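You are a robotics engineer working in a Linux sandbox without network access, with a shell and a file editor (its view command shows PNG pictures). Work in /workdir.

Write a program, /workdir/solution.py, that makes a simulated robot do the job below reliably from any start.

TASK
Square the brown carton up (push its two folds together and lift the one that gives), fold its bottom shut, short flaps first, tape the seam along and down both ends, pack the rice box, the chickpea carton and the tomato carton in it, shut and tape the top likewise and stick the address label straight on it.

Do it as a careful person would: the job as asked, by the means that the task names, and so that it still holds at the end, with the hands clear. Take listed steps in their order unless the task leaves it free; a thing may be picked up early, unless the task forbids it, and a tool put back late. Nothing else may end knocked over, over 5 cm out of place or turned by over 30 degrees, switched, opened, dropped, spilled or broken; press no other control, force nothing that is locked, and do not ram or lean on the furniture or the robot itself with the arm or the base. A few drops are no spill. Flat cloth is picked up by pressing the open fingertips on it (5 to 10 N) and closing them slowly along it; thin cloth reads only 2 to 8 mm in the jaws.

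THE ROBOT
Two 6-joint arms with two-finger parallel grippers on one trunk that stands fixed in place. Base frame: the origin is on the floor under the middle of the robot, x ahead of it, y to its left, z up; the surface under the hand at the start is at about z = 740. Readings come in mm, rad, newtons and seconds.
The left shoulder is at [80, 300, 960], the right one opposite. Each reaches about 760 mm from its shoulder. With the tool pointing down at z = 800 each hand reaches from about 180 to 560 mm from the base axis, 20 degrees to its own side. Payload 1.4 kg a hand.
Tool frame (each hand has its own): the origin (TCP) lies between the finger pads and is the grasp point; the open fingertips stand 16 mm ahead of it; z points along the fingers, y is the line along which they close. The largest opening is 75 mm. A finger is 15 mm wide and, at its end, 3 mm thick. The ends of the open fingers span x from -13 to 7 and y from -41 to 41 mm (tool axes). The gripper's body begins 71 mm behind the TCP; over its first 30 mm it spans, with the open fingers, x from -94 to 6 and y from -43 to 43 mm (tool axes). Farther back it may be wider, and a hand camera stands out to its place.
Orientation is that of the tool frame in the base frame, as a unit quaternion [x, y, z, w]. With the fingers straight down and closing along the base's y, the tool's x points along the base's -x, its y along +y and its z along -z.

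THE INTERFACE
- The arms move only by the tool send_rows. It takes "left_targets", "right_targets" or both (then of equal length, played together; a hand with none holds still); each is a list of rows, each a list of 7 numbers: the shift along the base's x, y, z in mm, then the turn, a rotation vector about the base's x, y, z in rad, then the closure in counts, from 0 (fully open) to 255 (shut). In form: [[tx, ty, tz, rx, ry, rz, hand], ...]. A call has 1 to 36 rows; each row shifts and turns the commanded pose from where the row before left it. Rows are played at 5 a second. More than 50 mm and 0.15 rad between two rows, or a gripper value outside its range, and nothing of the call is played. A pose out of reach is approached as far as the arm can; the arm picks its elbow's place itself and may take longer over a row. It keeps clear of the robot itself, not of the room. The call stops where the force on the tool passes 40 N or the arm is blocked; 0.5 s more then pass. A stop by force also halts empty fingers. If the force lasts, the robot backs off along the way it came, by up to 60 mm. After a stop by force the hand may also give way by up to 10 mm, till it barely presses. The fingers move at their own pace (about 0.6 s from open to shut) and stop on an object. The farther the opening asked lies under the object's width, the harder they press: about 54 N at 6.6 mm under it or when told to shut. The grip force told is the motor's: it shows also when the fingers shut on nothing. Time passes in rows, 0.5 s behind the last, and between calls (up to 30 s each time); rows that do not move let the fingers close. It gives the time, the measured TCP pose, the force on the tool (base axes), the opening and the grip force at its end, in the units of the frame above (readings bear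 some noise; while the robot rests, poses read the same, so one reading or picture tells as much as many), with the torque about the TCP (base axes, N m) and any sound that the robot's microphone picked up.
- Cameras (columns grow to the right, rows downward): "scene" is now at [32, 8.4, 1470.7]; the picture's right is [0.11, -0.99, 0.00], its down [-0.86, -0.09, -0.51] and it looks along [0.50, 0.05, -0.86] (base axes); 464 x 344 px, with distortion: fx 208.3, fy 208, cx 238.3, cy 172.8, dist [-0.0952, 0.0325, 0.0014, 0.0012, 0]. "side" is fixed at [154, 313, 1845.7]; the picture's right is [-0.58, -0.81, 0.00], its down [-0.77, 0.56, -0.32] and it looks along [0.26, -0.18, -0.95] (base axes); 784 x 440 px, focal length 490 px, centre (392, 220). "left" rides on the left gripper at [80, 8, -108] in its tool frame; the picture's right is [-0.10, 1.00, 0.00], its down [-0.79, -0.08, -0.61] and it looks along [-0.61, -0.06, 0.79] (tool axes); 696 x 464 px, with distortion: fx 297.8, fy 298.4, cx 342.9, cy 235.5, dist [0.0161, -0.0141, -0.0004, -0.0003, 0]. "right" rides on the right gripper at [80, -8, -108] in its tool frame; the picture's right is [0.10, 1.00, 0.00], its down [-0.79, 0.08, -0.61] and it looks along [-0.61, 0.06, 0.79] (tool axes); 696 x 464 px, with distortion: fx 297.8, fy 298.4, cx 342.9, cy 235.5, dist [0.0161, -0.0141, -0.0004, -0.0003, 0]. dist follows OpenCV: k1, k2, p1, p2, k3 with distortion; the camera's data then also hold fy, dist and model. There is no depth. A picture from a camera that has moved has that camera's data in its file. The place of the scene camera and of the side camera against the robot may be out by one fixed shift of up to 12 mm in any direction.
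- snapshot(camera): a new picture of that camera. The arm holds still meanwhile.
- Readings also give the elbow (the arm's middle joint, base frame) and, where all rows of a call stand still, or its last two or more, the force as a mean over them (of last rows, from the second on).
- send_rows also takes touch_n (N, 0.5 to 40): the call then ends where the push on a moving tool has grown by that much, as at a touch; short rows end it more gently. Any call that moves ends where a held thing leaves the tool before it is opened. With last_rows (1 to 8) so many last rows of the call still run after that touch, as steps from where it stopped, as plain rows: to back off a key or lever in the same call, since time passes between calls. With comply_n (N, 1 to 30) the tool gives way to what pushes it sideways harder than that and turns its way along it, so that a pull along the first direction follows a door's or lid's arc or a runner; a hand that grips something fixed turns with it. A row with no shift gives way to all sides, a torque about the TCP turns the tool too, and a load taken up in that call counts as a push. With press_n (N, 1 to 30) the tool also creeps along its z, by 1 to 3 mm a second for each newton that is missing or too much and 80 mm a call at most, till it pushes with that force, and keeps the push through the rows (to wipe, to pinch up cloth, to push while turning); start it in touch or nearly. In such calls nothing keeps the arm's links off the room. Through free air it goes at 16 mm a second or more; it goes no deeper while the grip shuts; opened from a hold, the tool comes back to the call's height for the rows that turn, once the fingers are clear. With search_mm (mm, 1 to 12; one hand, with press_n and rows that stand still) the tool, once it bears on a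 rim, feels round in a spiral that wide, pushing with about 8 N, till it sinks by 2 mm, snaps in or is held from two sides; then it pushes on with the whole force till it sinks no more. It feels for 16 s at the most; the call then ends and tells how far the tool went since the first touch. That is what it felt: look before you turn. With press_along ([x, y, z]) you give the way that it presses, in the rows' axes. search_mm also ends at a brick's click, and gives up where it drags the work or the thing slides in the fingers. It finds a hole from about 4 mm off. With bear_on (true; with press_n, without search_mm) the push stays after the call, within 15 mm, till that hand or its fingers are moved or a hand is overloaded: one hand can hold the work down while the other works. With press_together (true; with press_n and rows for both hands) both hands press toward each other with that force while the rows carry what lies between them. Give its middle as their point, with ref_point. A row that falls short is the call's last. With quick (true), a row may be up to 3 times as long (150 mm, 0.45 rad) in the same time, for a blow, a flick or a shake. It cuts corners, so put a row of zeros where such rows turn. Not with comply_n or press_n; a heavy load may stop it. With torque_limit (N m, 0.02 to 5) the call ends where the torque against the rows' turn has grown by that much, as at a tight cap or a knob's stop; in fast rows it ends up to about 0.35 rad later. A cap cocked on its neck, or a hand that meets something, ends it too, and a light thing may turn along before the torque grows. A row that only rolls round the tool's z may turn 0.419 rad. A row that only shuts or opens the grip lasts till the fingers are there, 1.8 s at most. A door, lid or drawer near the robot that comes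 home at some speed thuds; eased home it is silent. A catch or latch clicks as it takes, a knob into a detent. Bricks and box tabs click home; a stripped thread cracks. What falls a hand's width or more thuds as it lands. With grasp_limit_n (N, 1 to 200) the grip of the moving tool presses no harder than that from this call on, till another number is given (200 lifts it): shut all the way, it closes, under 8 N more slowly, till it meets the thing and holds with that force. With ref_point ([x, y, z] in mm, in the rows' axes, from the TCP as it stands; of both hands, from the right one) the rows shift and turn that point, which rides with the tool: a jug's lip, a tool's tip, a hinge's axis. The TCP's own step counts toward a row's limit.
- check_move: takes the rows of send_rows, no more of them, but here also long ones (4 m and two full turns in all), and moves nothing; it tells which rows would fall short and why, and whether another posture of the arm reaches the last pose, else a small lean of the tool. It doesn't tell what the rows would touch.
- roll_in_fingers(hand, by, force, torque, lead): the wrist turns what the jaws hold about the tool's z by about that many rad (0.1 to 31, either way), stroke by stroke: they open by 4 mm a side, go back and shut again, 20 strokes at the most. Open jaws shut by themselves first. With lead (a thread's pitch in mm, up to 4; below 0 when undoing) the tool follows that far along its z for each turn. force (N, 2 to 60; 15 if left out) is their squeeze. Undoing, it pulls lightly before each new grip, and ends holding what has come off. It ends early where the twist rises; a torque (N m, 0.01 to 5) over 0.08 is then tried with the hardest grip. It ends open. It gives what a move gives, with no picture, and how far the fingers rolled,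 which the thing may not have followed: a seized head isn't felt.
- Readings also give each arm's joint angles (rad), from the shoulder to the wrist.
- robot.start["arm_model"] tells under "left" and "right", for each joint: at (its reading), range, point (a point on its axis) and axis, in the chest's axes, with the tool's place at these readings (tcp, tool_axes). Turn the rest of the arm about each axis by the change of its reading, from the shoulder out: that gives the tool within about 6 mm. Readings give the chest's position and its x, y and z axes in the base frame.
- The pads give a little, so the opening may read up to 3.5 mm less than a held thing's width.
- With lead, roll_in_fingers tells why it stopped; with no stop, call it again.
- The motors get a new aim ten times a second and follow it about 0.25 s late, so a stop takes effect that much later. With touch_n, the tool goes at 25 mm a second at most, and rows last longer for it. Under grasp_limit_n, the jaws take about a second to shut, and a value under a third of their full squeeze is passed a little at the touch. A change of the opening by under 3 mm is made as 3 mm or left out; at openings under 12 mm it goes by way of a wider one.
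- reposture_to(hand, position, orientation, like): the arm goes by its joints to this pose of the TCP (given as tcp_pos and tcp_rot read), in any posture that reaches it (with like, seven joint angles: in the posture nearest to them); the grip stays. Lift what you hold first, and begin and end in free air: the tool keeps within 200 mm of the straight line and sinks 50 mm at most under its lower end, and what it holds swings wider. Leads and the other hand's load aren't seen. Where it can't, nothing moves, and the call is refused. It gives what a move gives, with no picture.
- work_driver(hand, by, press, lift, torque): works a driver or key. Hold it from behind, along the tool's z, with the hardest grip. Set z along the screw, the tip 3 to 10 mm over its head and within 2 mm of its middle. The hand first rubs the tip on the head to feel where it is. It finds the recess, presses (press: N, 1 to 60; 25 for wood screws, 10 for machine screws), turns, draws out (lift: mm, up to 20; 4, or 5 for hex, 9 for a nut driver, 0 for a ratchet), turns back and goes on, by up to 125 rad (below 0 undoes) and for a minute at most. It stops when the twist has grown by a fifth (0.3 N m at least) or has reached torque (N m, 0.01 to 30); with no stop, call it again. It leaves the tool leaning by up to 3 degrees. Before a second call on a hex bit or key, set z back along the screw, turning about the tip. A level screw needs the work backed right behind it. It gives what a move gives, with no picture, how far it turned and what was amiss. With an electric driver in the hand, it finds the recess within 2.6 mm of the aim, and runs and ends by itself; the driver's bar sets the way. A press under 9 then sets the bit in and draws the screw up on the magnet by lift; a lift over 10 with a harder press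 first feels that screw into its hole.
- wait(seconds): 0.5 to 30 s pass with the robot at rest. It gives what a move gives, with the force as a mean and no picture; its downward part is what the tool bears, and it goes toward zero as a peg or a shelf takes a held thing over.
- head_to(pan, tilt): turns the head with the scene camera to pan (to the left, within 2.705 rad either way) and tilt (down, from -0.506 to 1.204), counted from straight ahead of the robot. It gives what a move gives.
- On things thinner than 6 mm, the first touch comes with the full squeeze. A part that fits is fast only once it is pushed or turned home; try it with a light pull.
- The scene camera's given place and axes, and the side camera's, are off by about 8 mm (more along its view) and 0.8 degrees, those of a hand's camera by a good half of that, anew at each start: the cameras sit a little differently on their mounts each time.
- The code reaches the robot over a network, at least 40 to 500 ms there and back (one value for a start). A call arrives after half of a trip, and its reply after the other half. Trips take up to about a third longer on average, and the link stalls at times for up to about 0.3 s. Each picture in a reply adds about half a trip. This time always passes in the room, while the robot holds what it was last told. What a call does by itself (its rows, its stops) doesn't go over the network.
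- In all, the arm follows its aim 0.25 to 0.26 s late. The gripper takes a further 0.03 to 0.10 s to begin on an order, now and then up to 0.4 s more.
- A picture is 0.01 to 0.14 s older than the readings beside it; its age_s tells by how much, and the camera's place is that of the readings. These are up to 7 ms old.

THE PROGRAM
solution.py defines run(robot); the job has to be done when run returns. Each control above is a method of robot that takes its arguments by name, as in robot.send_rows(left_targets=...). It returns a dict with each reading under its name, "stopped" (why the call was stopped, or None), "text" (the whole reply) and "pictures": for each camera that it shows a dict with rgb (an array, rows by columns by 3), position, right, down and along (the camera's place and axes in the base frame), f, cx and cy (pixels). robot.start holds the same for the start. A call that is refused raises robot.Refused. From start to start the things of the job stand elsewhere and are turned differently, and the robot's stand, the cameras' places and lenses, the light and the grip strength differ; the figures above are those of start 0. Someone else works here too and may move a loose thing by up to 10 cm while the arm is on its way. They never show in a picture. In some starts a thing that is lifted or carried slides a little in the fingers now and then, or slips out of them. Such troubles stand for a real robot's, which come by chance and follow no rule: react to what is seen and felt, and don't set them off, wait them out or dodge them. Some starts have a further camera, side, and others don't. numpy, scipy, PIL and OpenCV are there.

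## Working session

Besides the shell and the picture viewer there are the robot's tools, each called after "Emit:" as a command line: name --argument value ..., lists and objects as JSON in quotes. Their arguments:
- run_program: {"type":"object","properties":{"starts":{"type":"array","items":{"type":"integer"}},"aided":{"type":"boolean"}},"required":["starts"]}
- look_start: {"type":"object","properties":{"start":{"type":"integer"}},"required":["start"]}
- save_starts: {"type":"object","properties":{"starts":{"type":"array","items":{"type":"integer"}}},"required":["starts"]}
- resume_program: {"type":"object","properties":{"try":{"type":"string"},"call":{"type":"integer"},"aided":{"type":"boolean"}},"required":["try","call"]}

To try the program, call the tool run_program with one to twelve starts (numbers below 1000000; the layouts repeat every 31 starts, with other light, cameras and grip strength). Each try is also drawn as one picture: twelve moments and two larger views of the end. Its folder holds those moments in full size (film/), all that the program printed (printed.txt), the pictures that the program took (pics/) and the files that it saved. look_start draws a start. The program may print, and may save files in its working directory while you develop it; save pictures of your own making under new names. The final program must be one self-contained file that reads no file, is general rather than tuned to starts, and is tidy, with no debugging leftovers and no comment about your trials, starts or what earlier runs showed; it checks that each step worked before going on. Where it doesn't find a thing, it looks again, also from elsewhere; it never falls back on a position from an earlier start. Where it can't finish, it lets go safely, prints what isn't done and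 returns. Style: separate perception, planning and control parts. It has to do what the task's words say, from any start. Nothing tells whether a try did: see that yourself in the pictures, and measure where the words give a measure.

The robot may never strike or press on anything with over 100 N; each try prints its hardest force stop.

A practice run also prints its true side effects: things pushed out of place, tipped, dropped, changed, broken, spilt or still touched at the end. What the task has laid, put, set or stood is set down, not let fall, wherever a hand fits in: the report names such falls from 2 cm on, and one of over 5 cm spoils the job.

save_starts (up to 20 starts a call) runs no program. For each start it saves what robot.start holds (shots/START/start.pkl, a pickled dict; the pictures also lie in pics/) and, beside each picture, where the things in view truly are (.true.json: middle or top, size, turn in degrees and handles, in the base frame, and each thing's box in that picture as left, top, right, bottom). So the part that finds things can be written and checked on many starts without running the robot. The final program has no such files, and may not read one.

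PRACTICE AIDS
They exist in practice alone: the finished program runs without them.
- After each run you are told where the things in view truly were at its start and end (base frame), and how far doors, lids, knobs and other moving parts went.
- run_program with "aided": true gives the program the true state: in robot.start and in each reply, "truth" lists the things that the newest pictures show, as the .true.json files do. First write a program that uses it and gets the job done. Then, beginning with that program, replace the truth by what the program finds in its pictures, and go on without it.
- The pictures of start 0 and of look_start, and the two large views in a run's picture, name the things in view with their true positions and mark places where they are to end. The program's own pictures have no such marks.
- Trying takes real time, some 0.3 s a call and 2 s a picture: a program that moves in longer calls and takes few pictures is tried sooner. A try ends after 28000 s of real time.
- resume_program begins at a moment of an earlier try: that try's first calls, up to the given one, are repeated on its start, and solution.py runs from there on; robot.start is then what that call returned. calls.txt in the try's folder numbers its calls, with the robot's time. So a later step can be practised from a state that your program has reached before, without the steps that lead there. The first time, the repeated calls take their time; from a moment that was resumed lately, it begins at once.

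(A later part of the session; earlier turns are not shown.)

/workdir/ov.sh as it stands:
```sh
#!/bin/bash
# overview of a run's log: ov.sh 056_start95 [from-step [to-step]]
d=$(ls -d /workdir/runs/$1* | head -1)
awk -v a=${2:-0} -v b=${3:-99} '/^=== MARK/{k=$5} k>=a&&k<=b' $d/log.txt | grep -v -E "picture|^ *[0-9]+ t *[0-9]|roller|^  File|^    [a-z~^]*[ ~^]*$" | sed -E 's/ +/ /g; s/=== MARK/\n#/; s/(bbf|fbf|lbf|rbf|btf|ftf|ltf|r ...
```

Emit:
run_program --starts '[144,124,126,129,133,148]' --aided true

```text
start 144: the program ran to its end; ended at 356 s after 156 calls; force stops 0; side effects: none; picture: runs/063_start144/film.png
truly, at the start (base frame, mm): brown carton middle [498.0, -26.0, 742.0], turned -85.0 degrees; rice box middle [381.0, 338.0, 760.0], turned 3.0 degrees; brown carton inside top [454.0, -30.0, 828.0], turned -85.0 degrees; chickpea carton middle [424.0, 209.0, 761.0], turned 163.0 degrees; tomato carton middle [335.0, -531.0, 759.0], turned 114.0 degrees; address label middle [658.0, 221.0, 815.0], turned -88.0 degrees; brown carton front bottom flap middle [405.0, -34.0, 742.0], turned to 0.0 degrees (shut 90.0, open 0.0); brown carton back bottom flap middle [419.0, -203.0, 752.0], turned to 0.0 degrees (shut 90.0, open 0.0); brown carton left bottom flap middle [406.0, 2.0, 749.0], turned to 0.0 degrees (shut 90.0, open 0.0); brown carton left wall middle [496.0, 9.0, 749.0], turned to 2.0 degrees (shut 90.0, open 0.0); brown carton back wall middle [512.0, -195.0, 752.0], turned to 178.0 degrees (shut 90.0, open 0.0); brown carton front top flap middle [592.0, -19.0, 742.0], turned to 0.0 degrees (shut 90.0, open 0.0); brown carton left top flap middle [585.0, 16.0, 749.0], turned to 0.0 degrees (shut 90.0, open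 0.0); brown carton back top flap middle [606.0, -188.0, 752.0], turned to 0.0 degrees (shut 90.0, open 0.0); red tape gun middle [556.0, -405.0, 769.0], turned 7.0 degrees
truly, at the end (base frame, mm): brown carton middle [382.0, -117.0, 876.0], turned -84.0 degrees; rice box middle [356.0, 338.0, 760.0], turned 0.0 degrees; brown carton inside top [468.0, -108.0, 921.0], turned -84.0 degrees; chickpea carton middle [536.0, 400.0, 761.0], turned 151.0 degrees; tomato carton middle [335.0, -531.0, 759.0], turned 114.0 degrees; address label middle [658.0, 221.0, 815.0], turned -88.0 degrees; brown carton right bottom flap middle [478.0, -190.0, 920.0], turned to 94.3 degrees (shut 90.0, open 0.0); red tape gun middle [592.0, -540.0, 769.0], turned 84.0 degrees; brown carton front bottom flap middle [383.0, -117.0, 970.0], turned to 1.3 degrees (shut 90.0, open 0.0)
truly, parts that move: brown carton front bottom flap turns from 90 (shut) to 0 (open) degrees: 0 at the start, -1.5 to 11 on the way, 1.3 at the end; brown carton back bottom flap turns from 90 (shut) to 0 (open) degrees: 0 at the start, -1.5 to 90.5 on the way, 53 at the end; brown carton left bottom flap turns from 90 (shut) to 0 (open) degrees: 0 at the start, 0 to 172 on the way, 93.9 at the end; brown carton left wall turns from 90 (shut) to 0 (open) degrees: 2 at the start, 2 to 135 on the way, 87.7 at the end; brown carton back wall turns from 90 (shut) to 0 (open) degrees: 178 at the start, 45 to 178 on the way, 92.3 at the end; brown carton front top flap turns from 90 (shut) to 0 (open) degrees: 0 at the start, -6.9 to 5 on the way, -0.1 at the end; brown carton left top flap turns from 90 (shut) to 0 (open) degrees: 0 at the start, 0 to 8.1 on the way, 1.2 at the end; brown carton back top flap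 turns from 90 (shut) to 0 (open) degrees: 0 at the start, -4.5 to 7.6 on the way, 1.2 at the end

start 124: the program ran to its end; ended at 367 s after 147 calls; force stops 0; side effects: none; picture: runs/063_start124/film.png
truly, at the start (base frame, mm): brown carton middle [349.0, 141.0, 742.0], turned -77.0 degrees; rice box middle [352.0, 550.0, 760.0], turned -122.0 degrees; brown carton inside top [306.0, 131.0, 828.0], turned -77.0 degrees; chickpea carton middle [375.0, 377.0, 761.0], turned -141.0 degrees; tomato carton middle [418.0, -387.0, 759.0], turned 99.0 degrees; address label middle [545.0, 368.0, 815.0], turned -123.0 degrees; brown carton back bottom flap middle [295.0, -46.0, 752.0], turned to 0.0 degrees (shut 90.0, open 0.0); brown carton front bottom flap middle [258.0, 120.0, 742.0], turned to 0.0 degrees (shut 90.0, open 0.0); brown carton back wall middle [386.0, -25.0, 752.0], turned to 178.0 degrees (shut 90.0, open 0.0); brown carton left bottom flap middle [254.0, 155.0, 749.0], turned to 0.0 degrees (shut 90.0, open 0.0); brown carton left wall middle [342.0, 175.0, 749.0], turned to 2.0 degrees (shut 90.0, open 0.0); brown carton back top flap middle [478.0, -5.0, 752.0], turned to 0.0 degrees (shut 90.0, open 0.0); brown carton left top flap middle [429.0, 194.0, 749.0], turned to 0.0 degrees (shut 90.0, open 0.0); brown carton front top flap middle [441.0, 161.0, 742.0], turned to 0.0 degrees (shut 90.0, open 0.0); label feeder middle [566.0, 353.0, 777.0], turned -123.0 degrees; red tape gun middle [491.0, -219.0, 769.0], turned 7.0 degrees
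truly, at the end (base frame, mm): brown carton middle [311.0, 53.0, 876.0], turned -116.0 degrees; rice box middle [352.0, 550.0, 760.0], turned -122.0 degrees; brown carton inside top [389.0, 14.0, 921.0], turned -116.0 degrees; chickpea carton middle [338.0, 401.0, 761.0], turned -151.0 degrees; tomato carton middle [536.0, -412.0, 759.0], turned 95.0 degrees; address label middle [545.0, 368.0, 815.0], turned -123.0 degrees; red tape gun middle [273.0, -553.0, 769.0], turned 20.0 degrees; label feeder middle [566.0, 353.0, 777.0], turned -123.0 degrees; brown carton right wall middle [334.0, -98.0, 876.0], turned to 87.7 degrees (shut 90.0, open 0.0)
truly, parts that move: brown carton back bottom flap turns from 90 (shut) to 0 (open) degrees: 0 at the start, -1.5 to 90.3 on the way, 51.8 at the end; brown carton front bottom flap turns from 90 (shut) to 0 (open) degrees: 0 at the start, -1.5 to 22.9 on the way, 21.3 at the end; brown carton back wall turns from 90 (shut) to 0 (open) degrees: 178 at the start, 45 to 178 on the way, 92.3 at the end; brown carton left bottom flap turns from 90 (shut) to 0 (open) degrees: 0 at the start, 0 to 160 on the way, 89.3 at the end; brown carton left wall turns from 90 (shut) to 0 (open) degrees: 2 at the start, 2 to 135 on the way, 87.7 at the end; brown carton back top flap turns from 90 (shut) to 0 (open) degrees: 0 at the start, -8.4 to 4.1 on the way, 1.5 at the end; brown carton left top flap turns from 90 (shut) to 0 (open) degrees: 0 at the start, 0 to 0 on the way, 0 at the end; brown carton front top flap turns from 90 (shut) to 0 (open) degrees: 0 at the start, -6.3 to 7.4 on the way, -0.8 at the end

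start 126: the program ran to its end; ended at 453 s after 177 calls; force stops 9, the hardest at 43 N; side effects: none; picture: runs/063_start126/film.png
truly, at the start (base frame, mm): rice box middle [379.0, 538.0, 760.0], turned -77.0 degrees; brown carton inside top [431.0, 155.0, 828.0], turned -92.0 degrees; chickpea carton middle [364.0, 338.0, 761.0], turned -162.0 degrees; tomato carton middle [433.0, -401.0, 759.0], turned -43.0 degrees; address label middle [528.0, 469.0, 815.0], turned -87.0 degrees; brown carton back bottom flap middle [374.0, -12.0, 752.0], turned to 0.0 degrees (shut 90.0, open 0.0); brown carton right bottom flap middle [377.0, -47.0, 745.0], turned to -0.0 degrees (shut 90.0, open 0.0); brown carton back wall middle [468.0, -16.0, 752.0], turned to 178.0 degrees (shut 90.0, open 0.0); brown carton front bottom flap middle [381.0, 158.0, 742.0], turned to 0.0 degrees (shut 90.0, open 0.0); brown carton left bottom flap middle [387.0, 192.0, 749.0], turned to 0.0 degrees (shut 90.0, open 0.0); red tape gun middle [466.0, -206.0, 769.0], turned 2.0 degrees; brown carton back top flap middle [562.0, -20.0, 752.0], turned to 0.0 degrees (shut 90.0, open 0.0); brown carton left wall middle [477.0, 189.0, 749.0], turned to 2.0 degrees (shut 90.0, open 0.0); brown carton front top flap middle [569.0, 150.0, 742.0], turned to 0.0 degrees (shut 90.0, open 0.0); brown carton left top flap middle [567.0, 185.0, 749.0], turned to 0.0 degrees (shut 90.0, open 0.0); label feeder middle [554.0, 471.0, 777.0], turned -87.0 degrees
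truly, at the end (base frame, mm): brown carton middle [314.0, 214.0, 876.0], turned -68.0 degrees; rice box middle [379.0, 538.0, 760.0], turned -77.0 degrees; brown carton inside top [394.0, 247.0, 921.0], turned -68.0 degrees; chickpea carton middle [353.0, 391.0, 761.0], turned -160.0 degrees; tomato carton middle [319.0, -397.0, 759.0], turned -15.0 degrees; address label middle [528.0, 469.0, 815.0], turned -87.0 degrees; brown carton left wall middle [349.0, 357.0, 876.0], turned to 88.0 degrees (shut 90.0, open 0.0); brown carton left bottom flap middle [364.0, 317.0, 921.0], turned to 92.9 degrees (shut 90.0, open 0.0); red tape gun middle [352.0, -543.0, 769.0], turned 15.0 degrees; brown carton left top flap middle [349.0, 356.0, 786.0], turned to 1.5 degrees (shut 90.0, open 0.0); brown carton front bottom flap middle [333.0, 222.0, 965.0], turned to 28.2 degrees (shut 90.0, open 0.0); brown carton back bottom flap middle [445.0, 262.0, 953.0], turned to 53.4 degrees (shut 90.0, open 0.0); brown carton back wall middle [477.0, 275.0, 876.0], turned to 92.0 degrees (shut 90.0, open 0.0); brown carton front top flap middle [315.0, 214.0, 783.0], turned to 1.6 degrees (shut 90.0, open 0.0); label feeder middle [554.0, 471.0, 777.0], turned -87.0 degrees; brown carton back top flap middle [472.0, 273.0, 783.0], turned to 6.4 degrees (shut 90.0, open 0.0)
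truly, parts that move: brown carton back bottom flap turns from 90 (shut) to 0 (open) degrees: 0 at the start, -0.2 to 90.5 on the way, 53.4 at the end; brown carton right bottom flap turns from 90 (shut) to 0 (open) degrees: -0 at the start, -0 to 172 on the way, 93.1 at the end; brown carton back wall turns from 90 (shut) to 0 (open) degrees: 178 at the start, 45 to 178 on the way, 92 at the end; brown carton front bottom flap turns from 90 (shut) to 0 (open) degrees: 0 at the start, -0.4 to 50.6 on the way, 28.2 at the end; brown carton left bottom flap turns from 90 (shut) to 0 (open) degrees: 0 at the start, 0 to 172 on the way, 92.9 at the end; brown carton back top flap turns from 90 (shut) to 0 (open) degrees: 0 at the start, -0.2 to 17.9 on the way, 6.4 at the end; brown carton left wall turns from 90 (shut) to 0 (open) degrees: 2 at the start, 2 to 135 on the way, 88 at the end; brown carton front top flap turns from 90 (shut) to 0 (open) degrees: 0 at the start, -7.7 to 3.3 on the way, 1.6 at the end

start 129: the program ran to its end; ended at 306 s after 133 calls; force stops 0; side effects: none; picture: runs/063_start129/film.png
truly, at the start (base frame, mm): brown carton middle [442.0, -9.0, 742.0], turned -84.0 degrees; rice box middle [426.0, 395.0, 760.0], turned -98.0 degrees; brown carton inside top [397.0, -14.0, 828.0], turned -84.0 degrees; chickpea carton middle [429.0, 188.0, 761.0], turned -163.0 degrees; tomato carton middle [405.0, -550.0, 759.0], turned 141.0 degrees; address label middle [659.0, 227.0, 815.0], turned -99.0 degrees; brown carton left bottom flap middle [348.0, 16.0, 749.0], turned to 0.0 degrees (shut 90.0, open 0.0); brown carton left wall middle [438.0, 26.0, 749.0], turned to 2.0 degrees (shut 90.0, open 0.0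); brown carton front bottom flap middle [348.0, -19.0, 742.0], turned to 0.0 degrees (shut 90.0, open 0.0); brown carton back bottom flap middle [367.0, -188.0, 752.0], turned to 0.0 degrees (shut 90.0, open 0.0); brown carton left top flap middle [527.0, 36.0, 749.0], turned to 0.0 degrees (shut 90.0, open 0.0); brown carton front top flap middle [535.0, 2.0, 742.0], turned to 0.0 degrees (shut 90.0, open 0.0); brown carton back wall middle [460.0, -178.0, 752.0], turned to 178.0 degrees (shut 90.0, open 0.0); brown carton back top flap middle [553.0, -167.0, 752.0], turned to 0.0 degrees (shut 90.0, open 0.0); label feeder middle [684.0, 223.0, 777.0], turned -99.0 degrees
truly, at the end (base frame, mm): brown carton middle [525.0, -27.0, 876.0], turned -130.0 degrees; rice box middle [433.0, 409.0, 760.0], turned -137.0 degrees; brown carton inside top [592.0, -82.0, 921.0], turned -130.0 degrees; chickpea carton middle [318.0, 292.0, 761.0], turned -91.0 degrees; tomato carton middle [405.0, -550.0, 759.0], turned 141.0 degrees; address label middle [659.0, 227.0, 815.0], turned -99.0 degrees; red tape gun middle [311.0, -704.0, 769.0], turned 18.0 degrees
truly, parts that move: brown carton left bottom flap turns from 90 (shut) to 0 (open) degrees: 0 at the start, 0 to 172 on the way, 92.6 at the end; brown carton left wall turns from 90 (shut) to 0 (open) degrees: 2 at the start, 2 to 135 on the way, 88.8 at the end; brown carton front bottom flap turns from 90 (shut) to 0 (open) degrees: 0 at the start, 0 to 6.5 on the way, 0.8 at the end; brown carton back bottom flap turns from 90 (shut) to 0 (open) degrees: 0 at the start, 0 to 90.4 on the way, 49.7 at the end; brown carton left top flap turns from 90 (shut) to 0 (open) degrees: 0 at the start, 0 to 6.9 on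 the way, 1 at the end; brown carton front top flap turns from 90 (shut) to 0 (open) degrees: 0 at the start, -19 to 4.9 on the way, -6.2 at the end; brown carton back wall turns from 90 (shut) to 0 (open) degrees: 178 at the start, 45 to 178 on the way, 91.2 at the end; brown carton back top flap turns from 90 (shut) to 0 (open) degrees: 0 at the start, -3.5 to 14.8 on the way, 1.4 at the end

start 133: the program ran to its end; ended at 200 s after 95 calls; force stops 0; side effects: none; picture: runs/063_start133/film.png
truly, at the start (base frame, mm): brown carton middle [501.0, 55.0, 742.0], turned -85.0 degrees; rice box middle [412.0, 443.0, 760.0], turned -109.0 degrees; brown carton inside top [456.0, 51.0, 828.0], turned -85.0 degrees; chickpea carton middle [510.0, 291.0, 761.0], turned -141.0 degrees; tomato carton middle [519.0, -503.0, 759.0], turned -177.0 degrees; address label middle [689.0, 317.0, 815.0], turned -101.0 degrees; brown carton back bottom flap middle [423.0, -123.0, 752.0], turned to 0.0 degrees (shut 90.0, open 0.0); brown carton front bottom flap middle [407.0, 46.0, 742.0], turned to 0.0 degrees (shut 90.0, open 0.0); brown carton left bottom flap middle [408.0, 82.0, 749.0], turned to 0.0 degrees (shut 90.0, open 0.0); brown carton back wall middle [516.0, -115.0, 752.0], turned to 178.0 degrees (shut 90.0, open 0.0); brown carton left wall middle [498.0, 90.0, 749.0], turned to 2.0 degrees (shut 90.0, open 0.0); brown carton back top flap middle [609.0, -106.0, 752.0], turned to 0.0 degrees (shut 90.0, open 0.0); brown carton front top flap middle [594.0, 63.0, 742.0], turned to 0.0 degrees (shut 90.0, open 0.0); brown carton left top flap middle [587.0, 98.0, 749.0], turned to 0.0 degrees (shut 90.0, open 0.0); red tape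 gun middle [583.0, -340.0, 769.0], turned 12.0 degrees
truly, at the end (base frame, mm): brown carton middle [299.0, -5.0, 876.0], turned -37.0 degrees; rice box middle [412.0, 443.0, 760.0], turned -109.0 degrees; brown carton inside top [351.0, 65.0, 921.0], turned -37.0 degrees; chickpea carton middle [557.0, 373.0, 761.0], turned -74.0 degrees; tomato carton middle [519.0, -503.0, 759.0], turned -177.0 degrees; address label middle [689.0, 317.0, 815.0], turned -101.0 degrees; red tape gun middle [355.0, -589.0, 769.0], turned 16.0 degrees; brown carton left bottom flap middle [278.0, 109.0, 966.0], turned to 0.0 degrees (shut 90.0, open 0.0); brown carton left wall middle [278.0, 109.0, 876.0], turned to 64.4 degrees (shut 90.0, open 0.0); brown carton left top flap middle [278.0, 109.0, 787.0], turned to 0.0 degrees (shut 90.0, open 0.0)
truly, parts that move: brown carton back bottom flap turns from 90 (shut) to 0 (open) degrees: 0 at the start, 0 to 0 on the way, 0 at the end; brown carton front bottom flap turns from 90 (shut) to 0 (open) degrees: 0 at the start, 0 to 0.1 on the way, 0.1 at the end; brown carton left bottom flap turns from 90 (shut) to 0 (open) degrees: 0 at the start, 0 to 0 on the way, 0 at the end; brown carton back wall turns from 90 (shut) to 0 (open) degrees: 178 at the start, 45 to 178 on the way, 115.6 at the end; brown carton left wall turns from 90 (shut) to 0 (open) degrees: 2 at the start, 2 to 135 on the way, 64.4 at the end; brown carton back top flap turns from 90 (shut) to 0 (open) degrees: 0 at the start, 0 to 0.2 on the way, 0.2 at the end; brown carton front top flap turns from 90 (shut) to 0 (open) degrees: 0 at the start, 0 to 1.2 on the way, 1.1 at the end; brown carton left top flap turns from 90 (shut) to 0 (open) degrees: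 0 at the start, -0.6 to 0 on the way, 0 at the end

start 148: the program ran to its end; ended at 882 s after 403 calls; force stops 9, the hardest at 45 N; side effects: none; picture: runs/063_start148/film.png
truly, at the start (base frame, mm): brown carton middle [442.0, 89.0, 742.0], turned -84.0 degrees; rice box middle [411.0, 440.0, 760.0], turned -60.0 degrees; brown carton inside top [397.0, 84.0, 828.0], turned -84.0 degrees; chickpea carton middle [384.0, 294.0, 761.0], turned 23.0 degrees; tomato carton middle [401.0, -453.0, 759.0], turned 43.0 degrees; address label middle [606.0, 314.0, 815.0], turned -94.0 degrees; brown carton back bottom flap middle [367.0, -90.0, 752.0], turned to 0.0 degrees (shut 90.0, open 0.0); brown carton left bottom flap middle [348.0, 114.0, 749.0], turned to 0.0 degrees (shut 90.0, open 0.0); brown carton left wall middle [438.0, 124.0, 749.0], turned to 2.0 degrees (shut 90.0, open 0.0); brown carton front bottom flap middle [348.0, 79.0, 742.0], turned to 0.0 degrees (shut 90.0, open 0.0); brown carton back wall middle [461.0, -80.0, 752.0], turned to 178.0 degrees (shut 90.0, open 0.0); brown carton left top flap middle [527.0, 134.0, 749.0], turned to 0.0 degrees (shut 90.0, open 0.0); brown carton front top flap middle [535.0, 100.0, 742.0], turned to 0.0 degrees (shut 90.0, open 0.0); brown carton back top flap middle [554.0, -69.0, 752.0], turned to 0.0 degrees (shut 90.0, open 0.0); label feeder middle [632.0, 312.0, 777.0], turned -94.0 degrees; red tape gun middle [542.0, -264.0, 769.0], turned -5.0 degrees
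truly, at the end (base frame, mm): brown carton middle [540.0, 303.0, 792.0], turned -78.0 degrees; rice box middle [509.0, 260.0, 767.0], turned -79.0 degrees; brown carton inside top [455.0, 285.0, 748.0], turned -78.0 degrees; chickpea carton middle [423.0, 262.0, 768.0], turned -78.0 degrees; tomato carton middle [469.0, 246.0, 807.0], turned -80.0 degrees; address label middle [606.0, 314.0, 815.0], turned -94.0 degrees; brown carton left top flap middle [441.0, 360.0, 840.0], turned to 88.7 degrees (shut 90.0, open 0.0); brown carton left wall middle [430.0, 402.0, 792.0], turned to 88.0 degrees (shut 90.0, open 0.0); brown carton back top flap middle [405.0, 269.0, 869.0], turned to 52.9 degrees (shut 90.0, open 0.0); red tape gun middle [462.0, -626.0, 769.0], turned 28.0 degrees; brown carton back wall middle [371.0, 262.0, 792.0], turned to 92.0 degrees (shut 90.0, open 0.0); brown carton left bottom flap middle [441.0, 360.0, 745.0], turned to 89.7 degrees (shut 90.0, open 0.0); brown carton front top flap middle [509.0, 296.0, 872.0], turned to 47.5 degrees (shut 90.0, open 0.0); brown carton back bottom flap middle [413.0, 271.0, 742.0], turned to 90.0 degrees (shut 90.0, open 0.0); brown carton right top flap middle [470.0, 205.0, 840.0], turned to 88.8 degrees (shut 90.0, open 0.0); brown carton front bottom flap middle [497.0, 294.0, 742.0], turned to 90.0 degrees (shut 90.0, open 0.0)
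truly, parts that move: brown carton back bottom flap turns from 90 (shut) to 0 (open) degrees: 0 at the start, -1.5 to 90.3 on the way, 90 at the end; brown carton left bottom flap turns from 90 (shut) to 0 (open) degrees: 0 at the start, 0 to 165.3 on the way, 89.7 at the end; brown carton left wall turns from 90 (shut) to 0 (open) degrees: 2 at the start, 2 to 135 on the way, 88 at the end; brown carton front bottom flap turns from 90 (shut) to 0 (open) degrees: 0 at the start, -1.5 to 90.3 on the way, 90 at the end; brown carton back wall turns from 90 (shut) to 0 (open) degrees: 178 at the start, 45 to 178 on the way, 92 at the end; brown carton left top flap turns from 90 (shut) to 0 (open) degrees: 0 at the start, -74.3 to 159.6 on the way, 88.7 at the end; brown carton front top flap turns from 90 (shut) to 0 (open) degrees: 0 at the start, -1.1 to 90.3 on the way, 47.5 at the end; brown carton back top flap turns from 90 (shut) to 0 (open) degrees: 0 at the start, -0.8 to 90.3 on the way, 52.9 at the end
```

```bash
cd /workdir; for s in 144 124 126 129 133 148; do echo "=========== $s"; ./ov.sh 063_start$s 2 99 900; done
```

```text
=========== 144
|# 59 step 2 square the carton t 108| C=0 tip 0 [500.5 -27.5] 95.3 (4750 0.87 0.95) ERR [ 2.2 -1.3] 0.6 miss 5 | Dragging 0.97| moved=False tip 0 [501.4 -24. ] 94.9 (4039 0.91 0.93) (4039 0.91 0.93) ERR [3. 2.] 0.3 miss 5 lw=2 rw=2| level {'left': np.float64(-0.9262709122156139), 'right': np.float64(1.4737290877843634)}| C=0 tip 0 [482.8 -27.8] 89.4 (4164 0.90 1.00) ERR [ 4. -2.3] 0.0 miss 5 lw=2 rw=2| Squaring 1.0| moved=False tip 0 [481.9 -26.9] 89.7 (4961 0.87 0.94) (4961 0.87 0.94) ERR [ 2.9 -1.4] 0.4 miss 5 lw=2 rw=2| drift {'left': array([-0. , 20.5, 7.8]), 'right': array([ 1.7, 20.1, -3.7])} -1.0137084989847835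 span 416.50810731834036| span 410.6 of 410.0| span 407.1 of 409.6| span 395.3 of 405.6| span 376.4 of 380.9| span 286.6 of 296.1| C=0 tip 0 [483.5 1.1] 86.3 skew 13 (5110 0.83 0.99) (3195 0.66 0.10) ERR [ 3.8 20.1] -0.3 miss 22 lw=75 rw=75
# 93 step 3 stand it bottom up t 180| Standing 0.48| moved=False tip 0 [483.1 -3.3] 85.0 skew 11 (5099 0.84 0.87) (5101 0.84 0.87) ERR [ 3.4 16.2] -1.5 miss 22 lw=74 rw=74| C=0 tip 90 [442.7 -2.3] 90.2 (5470 0.84 0.96) (5115 0.84 0.45) ERR [ 3.3 -0.4] -0.3 miss 2 lw=87 rw=87
# 100 step 4 fold the short bottom flaps t 201| Creasing 1.0| moved=False tip 90 [443.6 -1.6] 90.4 (5444 0.83 0.92) (5444 0.83 0.92) ERR [4.1 0.3] -0.0 miss 2 lw=87 rw=87| C=0 tip 90 [443.6 -5.6] 89.2 (5362 0.86 0.93) ERR [ 4.6 -1.5] -1.4 miss 2 lbf=101 lw=87 rbf=101 rw=87
# 108 step 5 fold the long bottom flaps t 231| Folding 0.6| moved=False tip 90 [442.5 -2.7] 89.0 (953 0.29 0.92) (953 0.29 0.92) ERR [3.4 1. ] -1.4 miss 2 lbf=101 lw=87 rbf=101 rw=87| peek [-2. 17.8] -9.7 tilt 90 bbf=90 fbf=10 ftf=3 lbf=94 lw=90 rbf=94 rw=90| peek [-15. 78.6] -11.6 tilt 90 bbf=72 btf=7 fbf=11 ftf=-6 lbf=94 lw=92 rbf=108 rw=92| C=0 tip 90 [546.8 -23.4] 72.3 (50.0, 50.0) (3693 0.84 0.81) (3064 0.58 0.63) 
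# 123 step 6 tape the bottom t 269| Carrying 0.96| moved=False tip 90 [545.6 -25.4] 73.0 (50.0, 50.0) (3740 0.86 0.83) (3740 0.86 0.83) ERR [-1.3 -5.2] 0.9 miss 3 bbf=52 lbf=93 lw=87 rbf=94 rw=87| C=0 tip 90 [ 463.2 -111.8] 96.3 (50.0, 50.0) (4085 0.80 0.80) ERR [ 1.7 -3.8] 0.0 miss 3 bbf=52 lbf=93 lw=87 rbf=94 rw=87| saw tape [ 451 -607 30] [0.66] ERR [-1.1 9.8 -0. ] 1| C=0 tip 90 [ 463.3 -112.2] 96.3 (50.0, 50.0) (4066 0.79 0.78) ERR [ 1.8 -5.3] -0.3 miss 1 rbf=94 rw=87| Taking 1.0| saw tape [ 446 -626 31] [0.82, 0.86] ERR [-6.4 -8.8 2.6] 3| saw tape [ 443 -627 31] [0.64, 0.8] ERR [-9. -9.6 0.5] 2| Taping 0.62| ROLLER seen [-192.7 6.5 -175.8] 0.56 true [-196.9 6.6 -174.7] carton off [ 4. -1.5] -0.2|!!! Dropped('the right hand lost what it held')| saw tape [ 588 -533 86] [0.52] ERR [-3.5 6.8 -0. ] 2| saw tape [ 589 -533 86] [0.52] ERR [-3.5 6.7 -0. ] 2|!!! Failure('no free place for the

=========== 124
|# 48 step 2 square the carton t 80| C=0 tip 0 [345.4 140.9] 104.3 (5253 0.86 0.85) ERR [-4. 0.1] 2.0 miss 2 lw=2| Dragging 0.97| moved=False tip 0 [348.6 145.2] 103.4 (4500 0.87 0.88) (4500 0.87 0.88) ERR [-0.7 4.6] 0.7 miss 5 lw=2 rw=2| level {'left': np.float64(-3.226270912215682), 'right': np.float64(2.573729087784386)}| C=0 tip 0 [384.5 -13.2] 88.4 (4883 0.89 0.97) ERR [2.1 2.8] 0.6 miss 5 lw=2 rw=2| Squaring 1.0| moved=False tip 0 [382.9 -14. ] 88.7 (5367 0.85 0.89) (5367 0.85 0.89) ERR [0.5 2. ] 1.0 miss 5 lw=2 rw=2| drift {'left': array([ 1.1, 21.1, 1.9]), 'right': array([ 2.6, 20.9, 0.9])} 4.286291501015285 span 416.2023568358692| span 410.2 of 410.0| span 406.8 of 409.6| span 399.8 of 405.6| span 379.2 of 380.9| span 290.1 of 296.1| C=0 tip 0 [382.1 24.1] 89.2 skew 13 (5283 0.80 0.93) (3680 0.66 0.12) ERR [ 0.5 26. ] -0.3 miss 25 lw=73 rw=73
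# 82 step 3 stand it bottom up t 148| Standing 0.27| moved=False tip 0 [381.9 23.9] 89.4 skew 14 (5208 0.78 0.86) (5212 0.78 0.86) ERR [ 0.3 25.8] -0.0 miss 25 lw=73 rw=73| C=0 tip 90 [383.2 3.7] 92.1 (5535 0.83 0.88) (5357 0.82 0.54) ERR [1.6 3.9] -0.5 miss 4 lw=86 rw=86
# 89 step 4 fold the short bottom flaps t 168| Creasing 1.0| moved=False tip 90 [384.3 4.7] 91.5 (5480 0.82 0.89) (5480 0.82 0.89) ERR [2.8 6.2] -1.0 miss 4 lw=86 rw=86| C=0 tip 90 [384.5 9.1] 93.5 (5349 0.86 0.84) ERR [1.5 3.5] 0.8 miss 2 lbf=85 lw=87 rbf=91 rw=87
# 97 step 5 fold the long bottom flaps t 196| Folding 0.71| moved=False tip 90 [382. 7.] 93.7 (3069 0.81 0.80) (3069 0.81 0.80) ERR [-1.2 1.9] 1.0 miss 2 lbf=85 lw=87 rbf=91 rw=87| peek [ -9.8 -13.7] -4.4 tilt 90 bbf=41 ftf=7 lbf=85 lw=87 rbf=91 rw=87| peek [-11.1 -52.3] -23.0 tilt 90 bbf=22 fbf=17 ftf=-6 lbf=85 lw=90 rbf=90 rw=90|!!! Failure('a long flap is not under the right hand')| Folding 0.71| moved=True tip 90 [304.2 11.9] 72.0 (663 0.20 0.16) (1638 0.50 0.67) ERR [-27.3 11.6] -0.3 miss 2 bbf=17 fbf=22 lbf=85 lw=89 rbf=90 rw=89| C=0 tip 90 [304.4 12.3] 71.9 (4287 0.68 0.59) ERR [-27.2 11.3] -0.6 miss 0 lw=89 rw=89| Folding 0.88| moved=False tip 90 [304.7 13.1] 71.9 (3195 0.81 0.75) (3195 0.81 0.73) ERR [-26.8 12.6] -0.4 miss 1 bbf=17 fbf=21 lbf=85 lw=89 rbf=90 rw=89| peek [1.9 3.7] -3.2 tilt 90 bbf=90 fbf=21 ftf=4 lbf=90 lw=89 rbf=90 rw=89| peek [-7.7 61. ] -0.1 tilt 90 bbf=85 btf

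=========== 126
|# 34 step 2 square the carton t 65| C=0 tip 0 [476.6 152.4] 88.4 (5155 0.82 0.87) | Dragging 0.97| moved=False tip 0 [477.8 153.1] 88.3 (4675 0.86 0.94) (4675 0.86 0.94) ERR [ 2.5 -0.6] 0.7 miss 5 lw=2 rw=2| level {'left': np.float64(-2.926270912215614), 'right': np.float64(2.9737290877843634)}| C=0 tip 0 [474.1 -15.2] 88.2 (4900 0.90 1.01) ERR [3. 0.9] 0.4 miss 5 lw=2 rw=2| Squaring 1.0| moved=False tip 0 [473.3 -15.9] 88.4 (5451 0.86 0.97) (5451 0.86 0.97) ERR [2.2 0.1] 0.6 miss 5 lw=2 rw=2| drift {'left': array([ 0.8, 22. , 6.6]), 'right': array([ 0.3, 21.1, 2.1])} 4.686291501015262 span 416.94357145995775| span 411.0 of 410.0| span 407.3 of 409.6| span 398.0 of 405.6| span 377.6 of 380.9| span 292.7 of 296.1| C=0 tip 0 [477.2 19.8] 87.3 skew 12 (5138 0.80 0.96) (3192 0.55 0.10) ERR [ 2.6 18.3] -0.4 miss 22 lw=74 rw=74
# 68 step 3 stand it bottom up t 140| Standing 0.46| moved=False tip 0 [478. 18.6] 87.2 skew 11 (5075 0.79 0.94) (5075 0.79 0.94) ERR [ 3.4 17.1] -0.5 miss 22 lw=74 rw=74| C=0 tip 90 [442.5 0.6] 89.2 (5819 0.84 0.89) (5520 0.82 0.32) ERR [4.1 0.6] -0.1 miss 2 lw=87 rw=87
# 75 step 4 fold the short bottom flaps t 162| Creasing 1.0| moved=False tip 90 [443.1 1.1] 89.0 (5751 0.82 0.95) (5751 0.82 0.95) ERR [4.7 1.1] -0.4 miss 2 lw=87 rw=87| C=0 tip 90 [442.8 1.4] 88.1 (5598 0.85 0.94) ERR [ 4.8 -0. ] -1.3 miss 2 lbf=93 lw=87 rbf=93 rw=87
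# 83 step 5 fold the long bottom flaps t 192| Folding 0.68| moved=False tip 90 [442.4 3.8] 88.5 (904 0.25 0.91) (904 0.25 0.91) ERR [4.3 2.4] -0.9 miss 2 lbf=93 lw=87 rbf=93 rw=87| peek [-3.7 19.9] -9.7 tilt 90 bbf=90 fbf=8 lbf=94 lw=90 rbf=93 rw=90| peek [-17.4 78.9] -11.9 tilt 90 bbf=69 btf=7 fbf=11 ftf=-6 lbf=93 lw=92 rbf=109 rw=92| C=0 tip 90 [542. -25.5] 75.7 (50.0, 50.0) (3710 0.84 0.84) (3106 0.60 0.68) 
# 98 step 6 tape the bottom t 230| Carrying 0.97| moved=False tip 90 [541.4 -27.3] 75.9 (50.0, 50.0) (3814 0.86 0.79) (3814 0.86 0.79) ERR [ 1. -0.9] 0.7 miss 2 bbf=52 fbf=3 lbf=93 lw=87 rbf=93 rw=87| C=0 tip 90 [ 459.5 -108.4] 96.8 (50.0, 50.0) (4533 0.82 0.80) ERR [ 2.1 -0.4] 0.2 miss 2 bbf=52 fbf=3 lbf=93 lw=87 rbf=93 rw=87| saw tape [ 342 -548 16] [0.78] ERR [ 3. 6.9 -0. ] 1| C=0 tip 90 [ 459.6 -109.1] 97.1 (50.0, 50.0) (4532 0.81 0.76) ERR [ 2.3 -2.7] 0.1 miss 1 fbf=3 rbf=93 rw=87| Taking 0.78| saw tape [ 336 -562 15] [0.72, 0.89] ERR [-3.3 -7.4 3.9] 1| saw tape [ 335 -562 15] [0.59, 0.9] ERR [-3.9 -6.8 4.6] 0| Taping 0.81| ROLLER seen [-194.3 8. -175.8] 0.7 true [-197.2 9.7 -174.1] carton off [ 1.3 -2.1] -0.5| ROLLER seen [-161.1 -3.8 2.1] 1.01 true [-166. -13.1 -1.5] carton off [ 1.2 11.3] -0.6| NO RIP| ROLLER seen [-115.8 -46.7 12. ] 0.77 true [-138. -27.5 -31.2] carton off [ 5.8

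=========== 129
|# 48 step 2 square the carton t 86| C=0 tip 0 [444.6 -8.4] 97.1 (7943 0.90 0.97) ERR [3.1 0.2] 0.7 miss 5 | Dragging 0.97| moved=False tip 0 [445.6 -8.6] 96.7 (6719 0.92 1.02) (6719 0.92 1.02) ERR [4.1 0.1] 0.3 miss 5 lw=2 rw=2| level {'left': np.float64(-1.5262709122156366), 'right': np.float64(0.9737290877843634)}| C=0 tip 0 [468.3 -20.2] 88.4 (7077 0.92 1.00) ERR [3.6 0.9] 0.6 miss 5 lw=2 rw=2| Squaring 1.0| moved=False tip 0 [467.9 -20.5] 88.5 (7788 0.90 0.98) (7788 0.90 0.98) ERR [3.2 0.5] 0.7 miss 5 lw=2 rw=2| drift {'left': array([ 1.4, 21.7, 8.7]), 'right': array([ 2.1, 29.7, 4.4])} 7.886291501015307 span 407.9665172623757| span 402.7 of 410.0| span 398.7 of 409.6| span 389.6 of 405.6| span 374.3 of 380.9| span 282.2 of 296.1| C=0 tip 0 [472.2 12.6] 82.4 skew 13 (7551 0.83 0.96) (4522 0.65 0.09) ERR [ 5.8 20. ] -0.1 miss 22 lw=74 rw=74
# 82 step 3 stand it bottom up t 154| Standing 0.44| moved=False tip 0 [472.6 13.7] 82.8 skew 14 (7591 0.83 0.96) (7588 0.83 0.96) ERR [ 7.5 30.5] 0.4 miss 31 lw=74 rw=74| C=0 tip 90 [440.8 -2.2] 87.1 (8052 0.82 0.96) (7670 0.86 0.50) ERR [ 4.7 -2.7] -0.5 miss 1 lw=91 rw=91
# 89 step 4 fold the short bottom flaps t 176| Creasing 1.0| moved=False tip 90 [440.7 -2.2] 86.9 (8087 0.82 0.98) (8087 0.82 0.98) ERR [ 4.6 -2.7] -0.7 miss 1 lw=91 rw=91| C=0 tip 90 [440.6 1.9] 86.5 (8270 0.88 0.94) ERR [ 5.1 -0.5] -0.5 miss 1 lbf=93 lw=89 rbf=88 rw=89
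# 97 step 5 fold the long bottom flaps t 205| Folding 0.75| moved=False tip 90 [440.9 2.4] 87.0 (3669 0.74 0.93) (3669 0.74 0.93) ERR [ 5.4 -0.1] -0.0 miss 1 lbf=93 lw=89 rbf=88 rw=89| peek [-5.4 9.9] -4.9 tilt 90 bbf=90 ftf=4 lbf=93 lw=90 rbf=91 rw=90| peek [-25.2 79.2] -13.2 tilt 90 bbf=52 ftf=-4 lbf=92 lw=92 rbf=106 rw=92|!!! Failure('a long flap is not under the left hand')| Folding 0.75| moved=True tip 90 [445. -2.7] 70.8 (2964 0.60 0.46) (2959 0.60 0.49) ERR [-81.1 19.8] 3.6 miss 1 bbf=51 lbf=92 lw=88 rbf=88 rw=88| C=0 tip 90 [530. -22.2] 67.4 (5079 0.62 0.68) | Folding 0.58| moved=False tip 90 [531.1 -21.5] 66.8 (2561 0.55 0.77) (2561 0.55 0.77) ERR [4.9 1. ] -0.4 miss 1 bbf=51 lbf=92 lw=88 rbf=88 rw=88| peek [-5.8 40.1] 2.4 tilt 90 bbf=59 btf=10 ftf=-10 lbf=92 lw=87 rbf=116 rw=87| peek [-13.7 70.5] -5.3 tilt 89 bbf=52 btf=14 fbf=6 ftf=-19 lbf=92 lw=91 rbf=114 rw=91| C=0 tip 90 [5
# 133 step 6 tape the bottom t 305| Carrying -1.47|!!! Failure('no way found for carrying')| Carrying -1.47|!!! Failure('no way found for carrying')| Carrying -1.47|!!! Failure('no way found for carrying')|!!! fittest((planner(room.imagined(carton)) for carton in cartons), enough).carton)| self.transfer(lambda: Carrying(self.room, goal))| H, = self.hands, self.approach(planner)| = planner().checked()| raise Failure("no way found for " + type(self).__name__.lower())|<run_path>.Failure: no way found for carrying||

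=========== 133
|# 34 step 2 square the carton t 57| C=0 tip 0 [500.7 52.8] 96.0 (5426 0.81 0.88) | Dragging 0.97| moved=False tip 0 [502.4 53.4] 95.4 (4941 0.86 0.93) (4941 0.86 0.93) ERR [ 1.7 -1.3] 0.3 miss 5 lw=2 rw=2| level {'left': np.float64(-2.226270912215682), 'right': np.float64(1.773729087784318)}| C=0 tip 0 [477. -17.7] 89.0 (5296 0.89 0.89) ERR [2.2 0.4] 0.2 miss 5 lw=2 rw=2| Squaring 1.0| moved=False tip 0 [476. -19.4] 89.2 (5952 0.85 0.87) (5953 0.85 0.87) ERR [ 1.2 -1.3] 0.4 miss 5 lw=2 rw=2| drift {'left': array([-0.7, 21.3, 12.1]), 'right': array([ 0.6, 22.1, 2.3])} 4.786291501015285 span 415.18783004416343| span 409.2 of 410.0| span 405.7 of 409.6| span 395.5 of 405.6| span 376.5 of 380.9| span 287.1 of 296.1| C=0 tip 0 [476.9 16.5] 87.6 skew 12 (5634 0.82 0.95) (3669 0.56 0.12) ERR [ 1.9 17. ] -0.8 miss 24 lw=73 rw=73
# 68 step 3 stand it bottom up t 121| Standing 0.47| moved=False tip 0 [477.8 14.5] 87.0 skew 11 (5614 0.81 0.84) (5614 0.81 0.85) ERR [ 2.9 19.5] -2.5 miss 28 lw=73 rw=73| C=None tip 0 [505. 6.5] 93.5 skew 2 (4070 0.55 0.23) (4295 0.65 0.35) ERR [62.7 2.8] -33.9 miss 185 lw=58 rw=58| C=None tip 0 [502.7 6.8] 93.8 skew 2 (3849 0.51 0.27) (4161 0.63 0.34) ERR [140.6 23.6] 24.4 miss 134 lw=58|!!! Failure('the carton is not to be seen')| Standing 0.47| moved=False tip 0 [504.6 6.1] 93.4 skew 2 (4239 0.64 0.35) (4251 0.64 0.35) ERR [45.9 11.4] -33.9 miss 139 lw=58 rw=58| C=None tip 0 [485.3 75.7] 61.4 skew 23 (2441 0.34 0.19) (3037 0.45 0.26) ERR [91.3 25.5] -79.8 miss 185 lw=64 rw=64| C=None tip 0 [469.6 95.2] 78.4 skew 19 (2436 0.30 0.34) (3121 0.44 0.41) ERR [169.8 104.5] -22.1 miss 134 lw=64|!!! Failure('the carton is not to be seen')| Standing 0.47| moved=True tip 0 [460.7 42.6] 59.2 sk

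=========== 148
|# 48 step 2 square the carton t 82| C=0 tip 0 [445.3 88.9] 97.2 (7764 0.80 0.95) | Dragging 0.97| moved=False tip 0 [446.1 89.4] 97.0 (7090 0.86 0.98) (7090 0.86 0.98) ERR [4.5 0.1] 0.6 miss 5 lw=2 rw=2| level {'left': np.float64(-2.826270912215591), 'right': np.float64(1.773729087784318)}| C=0 tip 0 [469.9 -16.3] 90.1 (7338 0.90 0.95) ERR [ 4.4 -0.5] 0.5 miss 5 lw=2 rw=2| Squaring 1.0| moved=False tip 0 [469.6 -16.8] 90.1 (8067 0.85 0.96) (8067 0.85 0.96) ERR [ 4.1 -1. ] 0.6 miss 5 lw=2 rw=2| drift {'left': array([-1.8, 22.4, 2.4]), 'right': array([ 2.2, 24.6, -4.4])} -1.5137084989847835 span 413.7887133073587| span 408.1 of 410.0| span 404.1 of 409.6| span 391.7 of 405.6| span 374.6 of 380.9| span 285.3 of 296.1| C=0 tip 0 [469.4 20.7] 90.8 skew 15 (7771 0.75 0.98) (4603 0.52 0.09) ERR [ 2.8 25.7] 0.2 miss 24 lw=73 rw=73
# 82 step 3 stand it bottom up t 150| Standing 0.46| moved=False tip 0 [469.8 20.5] 90.9 skew 15 (7443 0.74 0.72) (7545 0.73 0.98) ERR [ 3.1 30.2] 1.5 miss 28 lw=73 rw=73| C=0 tip 90 [431.9 2.4] 93.8 (9008 0.81 0.70) (8671 0.82 0.32) ERR [4.8 9. ] 1.2 miss 7 lw=83 rw=83
# 89 step 4 fold the short bottom flaps t 170| Creasing 1.0| moved=False tip 90 [431.5 4. ] 94.2 (9026 0.81 0.73) (9026 0.81 0.73) ERR [ 4.4 10.6] 1.6 miss 7 lw=83 rw=83| C=0 tip 90 [436.6 1.3] 93.3 (8904 0.86 0.81) ERR [5.9 3.4] -0.2 miss 2 lbf=88 lw=87 rbf=88 rw=87
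# 97 step 5 fold the long bottom flaps t 199| Folding 0.48| moved=False tip 90 [440.1 -3. ] 94.7 (2612 0.49 0.95) (2612 0.49 0.95) ERR [ 9.4 -0.5] 1.3 miss 1 lbf=88 lw=87 rbf=88 rw=87| peek [-8.5 -4.2] -5.4 tilt 90 bbf=90 ftf=5 lbf=90 lw=90 rbf=90 rw=90| peek [-8.7 -1.1] -5.4 tilt 90 bbf=90 btf=3 fbf=86 lbf=90 lw=90 rbf=90 rw=90| C=0 tip 90 [443.3 -2.9] 89.2 (50.0, 50.0) (6351 0.75 0.89) (4814 0.48 0.69) 
# 112 step 6 tape the bottom t 235| Carrying 1.0| moved=False tip 90 [443.3 -3.1] 89.2 (50.0, 50.0) (6450 0.76 0.89) (6450 0.76 0.89) ERR [4.8 3.1] 0.3 miss 2 bbf=52 fbf=44 lbf=88 lw=88 rbf=88 rw=88| C=0 tip 90 [ 460.7 -113.4] 97.3 (50.0, 50.0) (6565 0.79 0.94) ERR [5.3 1.1] -0.1 miss 2 bbf=52 fbf=44 lbf=88 lw=88 rbf=88 rw=88| saw tape [ 466 -627 30] [0.82] ERR [ 4.9 0.1 -0. ] 2| C=0 tip 90 [ 460.7 -112.9] 97.5 (50.0, 50.0) (6421 0.76 0.93) ERR [5.4 0.4] -0.2 miss 1 fbf=44 rbf=88 rw=88| Taking 0.46| saw tape [ 456 -622 32] [0.54, 0.83] ERR [-5.2 4.9 -2.4] 3| saw tape [ 457 -622 32] [0.58, 0.77] ERR [-4.3 5.5 -3.6] 3| Taping 0.69| ROLLER seen [-211.1 7.3 -175.8] 0.78 true [-206.1 13.8 -174.2] carton off [-1.3 -5.6] -0.3| ROLLER seen [-153.3 -2.7 -0.6] 1.03 true [-153.9 5.6 -1.3] carton off [-1.3 -5.6] -0.3| ROLLER seen [-118.5 6.1 12. ] 1.24 true [-114.4 11.9 13.7] carton off [-1. -8.1] -
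# 178 step 7 turn the carton over t 388| Turning 0.7| Carrying 1.0| moved=False tip 90 [ 458.2 -119.4] 100.2 (6933 0.83 0.88) (6933 0.83 0.88) ERR [5.5 1.1] 0.0 miss 2 bbf=90 fbf=90 lbf=89 lw=88 rbf=89| C=0 tip 90 [432.7 0.3] 91.6 (6931 0.82 0.88) ERR [4.4 2.9] 0.1 miss 1 bbf=90 fbf=90 lbf=89 lw=88 rbf=89| Carrying 0.63| moved=False tip 90 [432.4 0.3] 91.7 (6878 0.82 0.91) (6878 0.82 0.91) ERR [4.1 2.8] 0.2 miss 1 bbf=90 fbf=90 lbf=89 lw=88 rbf=89| C=0 tip 180 [474. -0.4] 90.4 (5751 0.68 0.96) (5736 0.68 0.82) ERR [3.1 4.6] 0.4 miss 3 bbf=90 fbf=90 lbf=89 lw=88 | Carrying 0.67| moved=False tip 180 [473.9 -0.4] 90.4 (5532 0.66 0.95) (5532 0.66 0.95) ERR [2.9 4.6] 0.4 miss 3 bbf=90 fbf=90 lbf=89 lw=88 | C=0 tip 270 [423.6 -2.2] 89.1 (6746 0.82 0.82) (6706 0.80 0.85) ERR [5.7 0.2] -0.2 miss 1 bbf=90 fbf=90 lbf=89 lw=88 rbf=89 rw=88
# 199 step 8 spread the short top flaps t 442| Carrying 1.0| moved=False tip 270 [423.6 -2.3] 89.2 (6664 0.81 0.89) (6664 0.81 0.89) ERR [5.8 0.5] -0.1 miss 1 bbf=90 fbf=90 lbf=89 lw=88 rbf=89 rw=88| C=0 tip 270 [446.3 -3.3] 89.2 (6496 0.80 0.87) ERR [6.3 0.6] -0.3 miss 2 bbf=90 fbf=90 lbf=89 lw=88 rbf=89 rw=88| Spreading 1.0| moved=False tip 270 [445.9 -4.7] 89.1 (6028 0.86 0.98) (6028 0.86 0.98) ERR [ 6. -0.9] -0.5 miss 2 bbf=90 lbf=89 lw=88 rbf=89 rw=88| C=0 tip 270 [445.9 -3. ] 89.8 (7357 0.73 0.88) (6378 0.79 0.54) ERR [6.6 1. ] -0.0 miss 1 rtf=-33
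# 214 step 9 pack the rice box t 479| saw rice [417 447 -59] [0.81] ERR [ 5.8 6.9 -0. ] 0| C=0 tip 270 [445.8 -2.9] 89.7 (7351 0.73 0.88) ERR [6.5 1.1] -0.1 miss 1 rtf=-33| Packing 0.99| saw rice [410 431 -60] [0.85, 1.0] ERR [-0.7 -9.3 -1.5] 0| saw rice [410 433 -60] [0.85, 1.0] ERR [-1.3 -7.3 -2.5] 0| moved=False tip 270 [446.2 -3.1] 89.4 (7627 0.80 0.93) (7627 0.80 0.93) ERR [6.1 1.5] -0.6 miss 2 bbf=90 fbf=90 lbf=89 ltf=-36 lw=88 rbf=89| rests -0.527211724326321| share rice box 0.186
# 233 step 10 pack the chickpea carton t 513| saw chic [ 365 307 -150] [0.86] ERR [ 2.3 4.5 -0. ] 0| C=0 tip 270 [446.8 -2.9] 89.8 (7692 0.77 0.88) ERR [6.5 1. ] -0.0 miss 1 rtf=-33| Packing 0.89| saw chic [ 383 315 -150] [0.81, 0.64] ERR [19.7 11.7 -1.4] 0| saw chic [ 380 313 -150] [0.82, 0.67] ERR [16.7 9.7 -2.1] 0| moved=False tip 270 [447. -2.9] 89.5 (7920 0.83 0.91) (7920 0.83 0.91) ERR [5.9 2. ] -0.7 miss 2 bbf=90 fbf=90 lbf=89 ltf=-36 lw=88 rtf=-33| rests 4.42404814610336| share chickpea carton 0.177
# 252 step 11 pack the tomato carton t 546| saw toma [ 386 -479 -137] [0.84] ERR [ 5.2 -2.5 -0. ] 0| C=0 tip 270 [446.9 -2.8] 89.8 (7715 0.77 0.87) ERR [6.5 1.2] -0.0 miss 1 rtf=-33| Packing 0.98| saw toma [ 375 -480 -135] [0.78, 0.94] ERR [-6.3 -3.4 -0.9] 2| saw toma [ 376 -479 -135] [0.85, 0.9] ERR [-5.3 -2.4 -1.2] 2| moved=False tip 270 [446.9 -3.6] 89.6 (7802 0.79 0.86) (7802 0.79 0.86) ERR [6.1 1.5] -0.4 miss 1 bbf=90 fbf=90 lbf=89 ltf=-36 rbf=89 rtf=-33 rw=88| rests 6.100000000000023| share tomato carton 0.144
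# 272 step 12 shut the top t 584| Creasing 1.0| moved=False tip 270 [447. -3.3] 89.7 (7651 0.78 0.88) (7651 0.78 0.88) ERR [6.1 1.3] -0.3 miss 2 fbf=90 lbf=89 ltf=-36 lw=88 rbf=89 rtf=-33 rw=88| Folding 0.48| peek [-1.8 -6. ] 0.2 tilt 90 fbf=90 lbf=89 ltf=84 lw=88 rbf=89 rtf=96 rw=88| peek [-2.2 -6.1] 0.3 tilt 90 bbf=90 btf=52 fbf=90 lbf=89 ltf=86 rbf=89 rtf=97 rw=88| peek [-1.8 -6.4] 0.2 tilt 90 bbf=90 btf=90 fbf=90 lbf=89 ltf=90 rbf=89 rtf=90 rw=88| peek [-2.2 -6.4] 0.3 tilt 90 bbf=90 btf=90 fbf=90 ftf=90 lbf=89 ltf=90 rbf=89 rtf=90 rw=88| C=0 tip 270 [445.3 -4.4] 89.9 (50.0, 50.0) (4489 0.75 0.92) (2884 0.38 0.61) 
# 299 step 13 tape the top t 643| Carrying 1.0| moved=False tip 270 [445.4 -4.8] 89.9 (50.0, 50.0) (4657 0.78 0.90) (4657 0.78 0.90) ERR [4.9 0.1] -0.1 miss 2 bbf=90 btf=52 fbf=90 ftf=46 lbf=89 ltf=88 lw=88 rbf=89 rtf=88 rw=88| C=0 tip 270 [ 463.2 -113.5] 96.6 (50.0, 50.0) (4790 0.81 0.96) ERR [5.2 1.8] -0.2 miss 2 bbf=90 btf=52 ftf=46 lbf=89 ltf=88 lw=88 rbf=89 rtf=88 rw=88| saw tape [ 471 -633 30] [0.82] ERR [ 4.7 0.2 -0. ] 1| Moving 0.66| saw tape [ 464 -631 30] [0.72, 0.88] ERR [-1.6 2.4 -6.2] 2| saw tape [ 467 -629 30] [0.7, 0.94] ERR [ 0.9 4.4 -6.8] 2| rests -4.999995852978941| saw tape [ 466 -624 30] [0.85] ERR [ 5. -0.2 -0. ] 1| C=0 tip 270 [ 463.2 -113.6] 96.8 (50.0, 50.0) (4610 0.77 0.95) ERR [5.7 2. ] -0.1 miss 2 btf=52 rtf=88 rw=88| Taking 0.59| saw tape [ 456 -619 32] [0.55, 0.8] ERR [-5. 4.7 -2.2] 3| saw tape [ 456 -619 32] [0.57, 0.79] ERR [-4.9 4.7 -3.5] 3| Taping 0.81| R
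```

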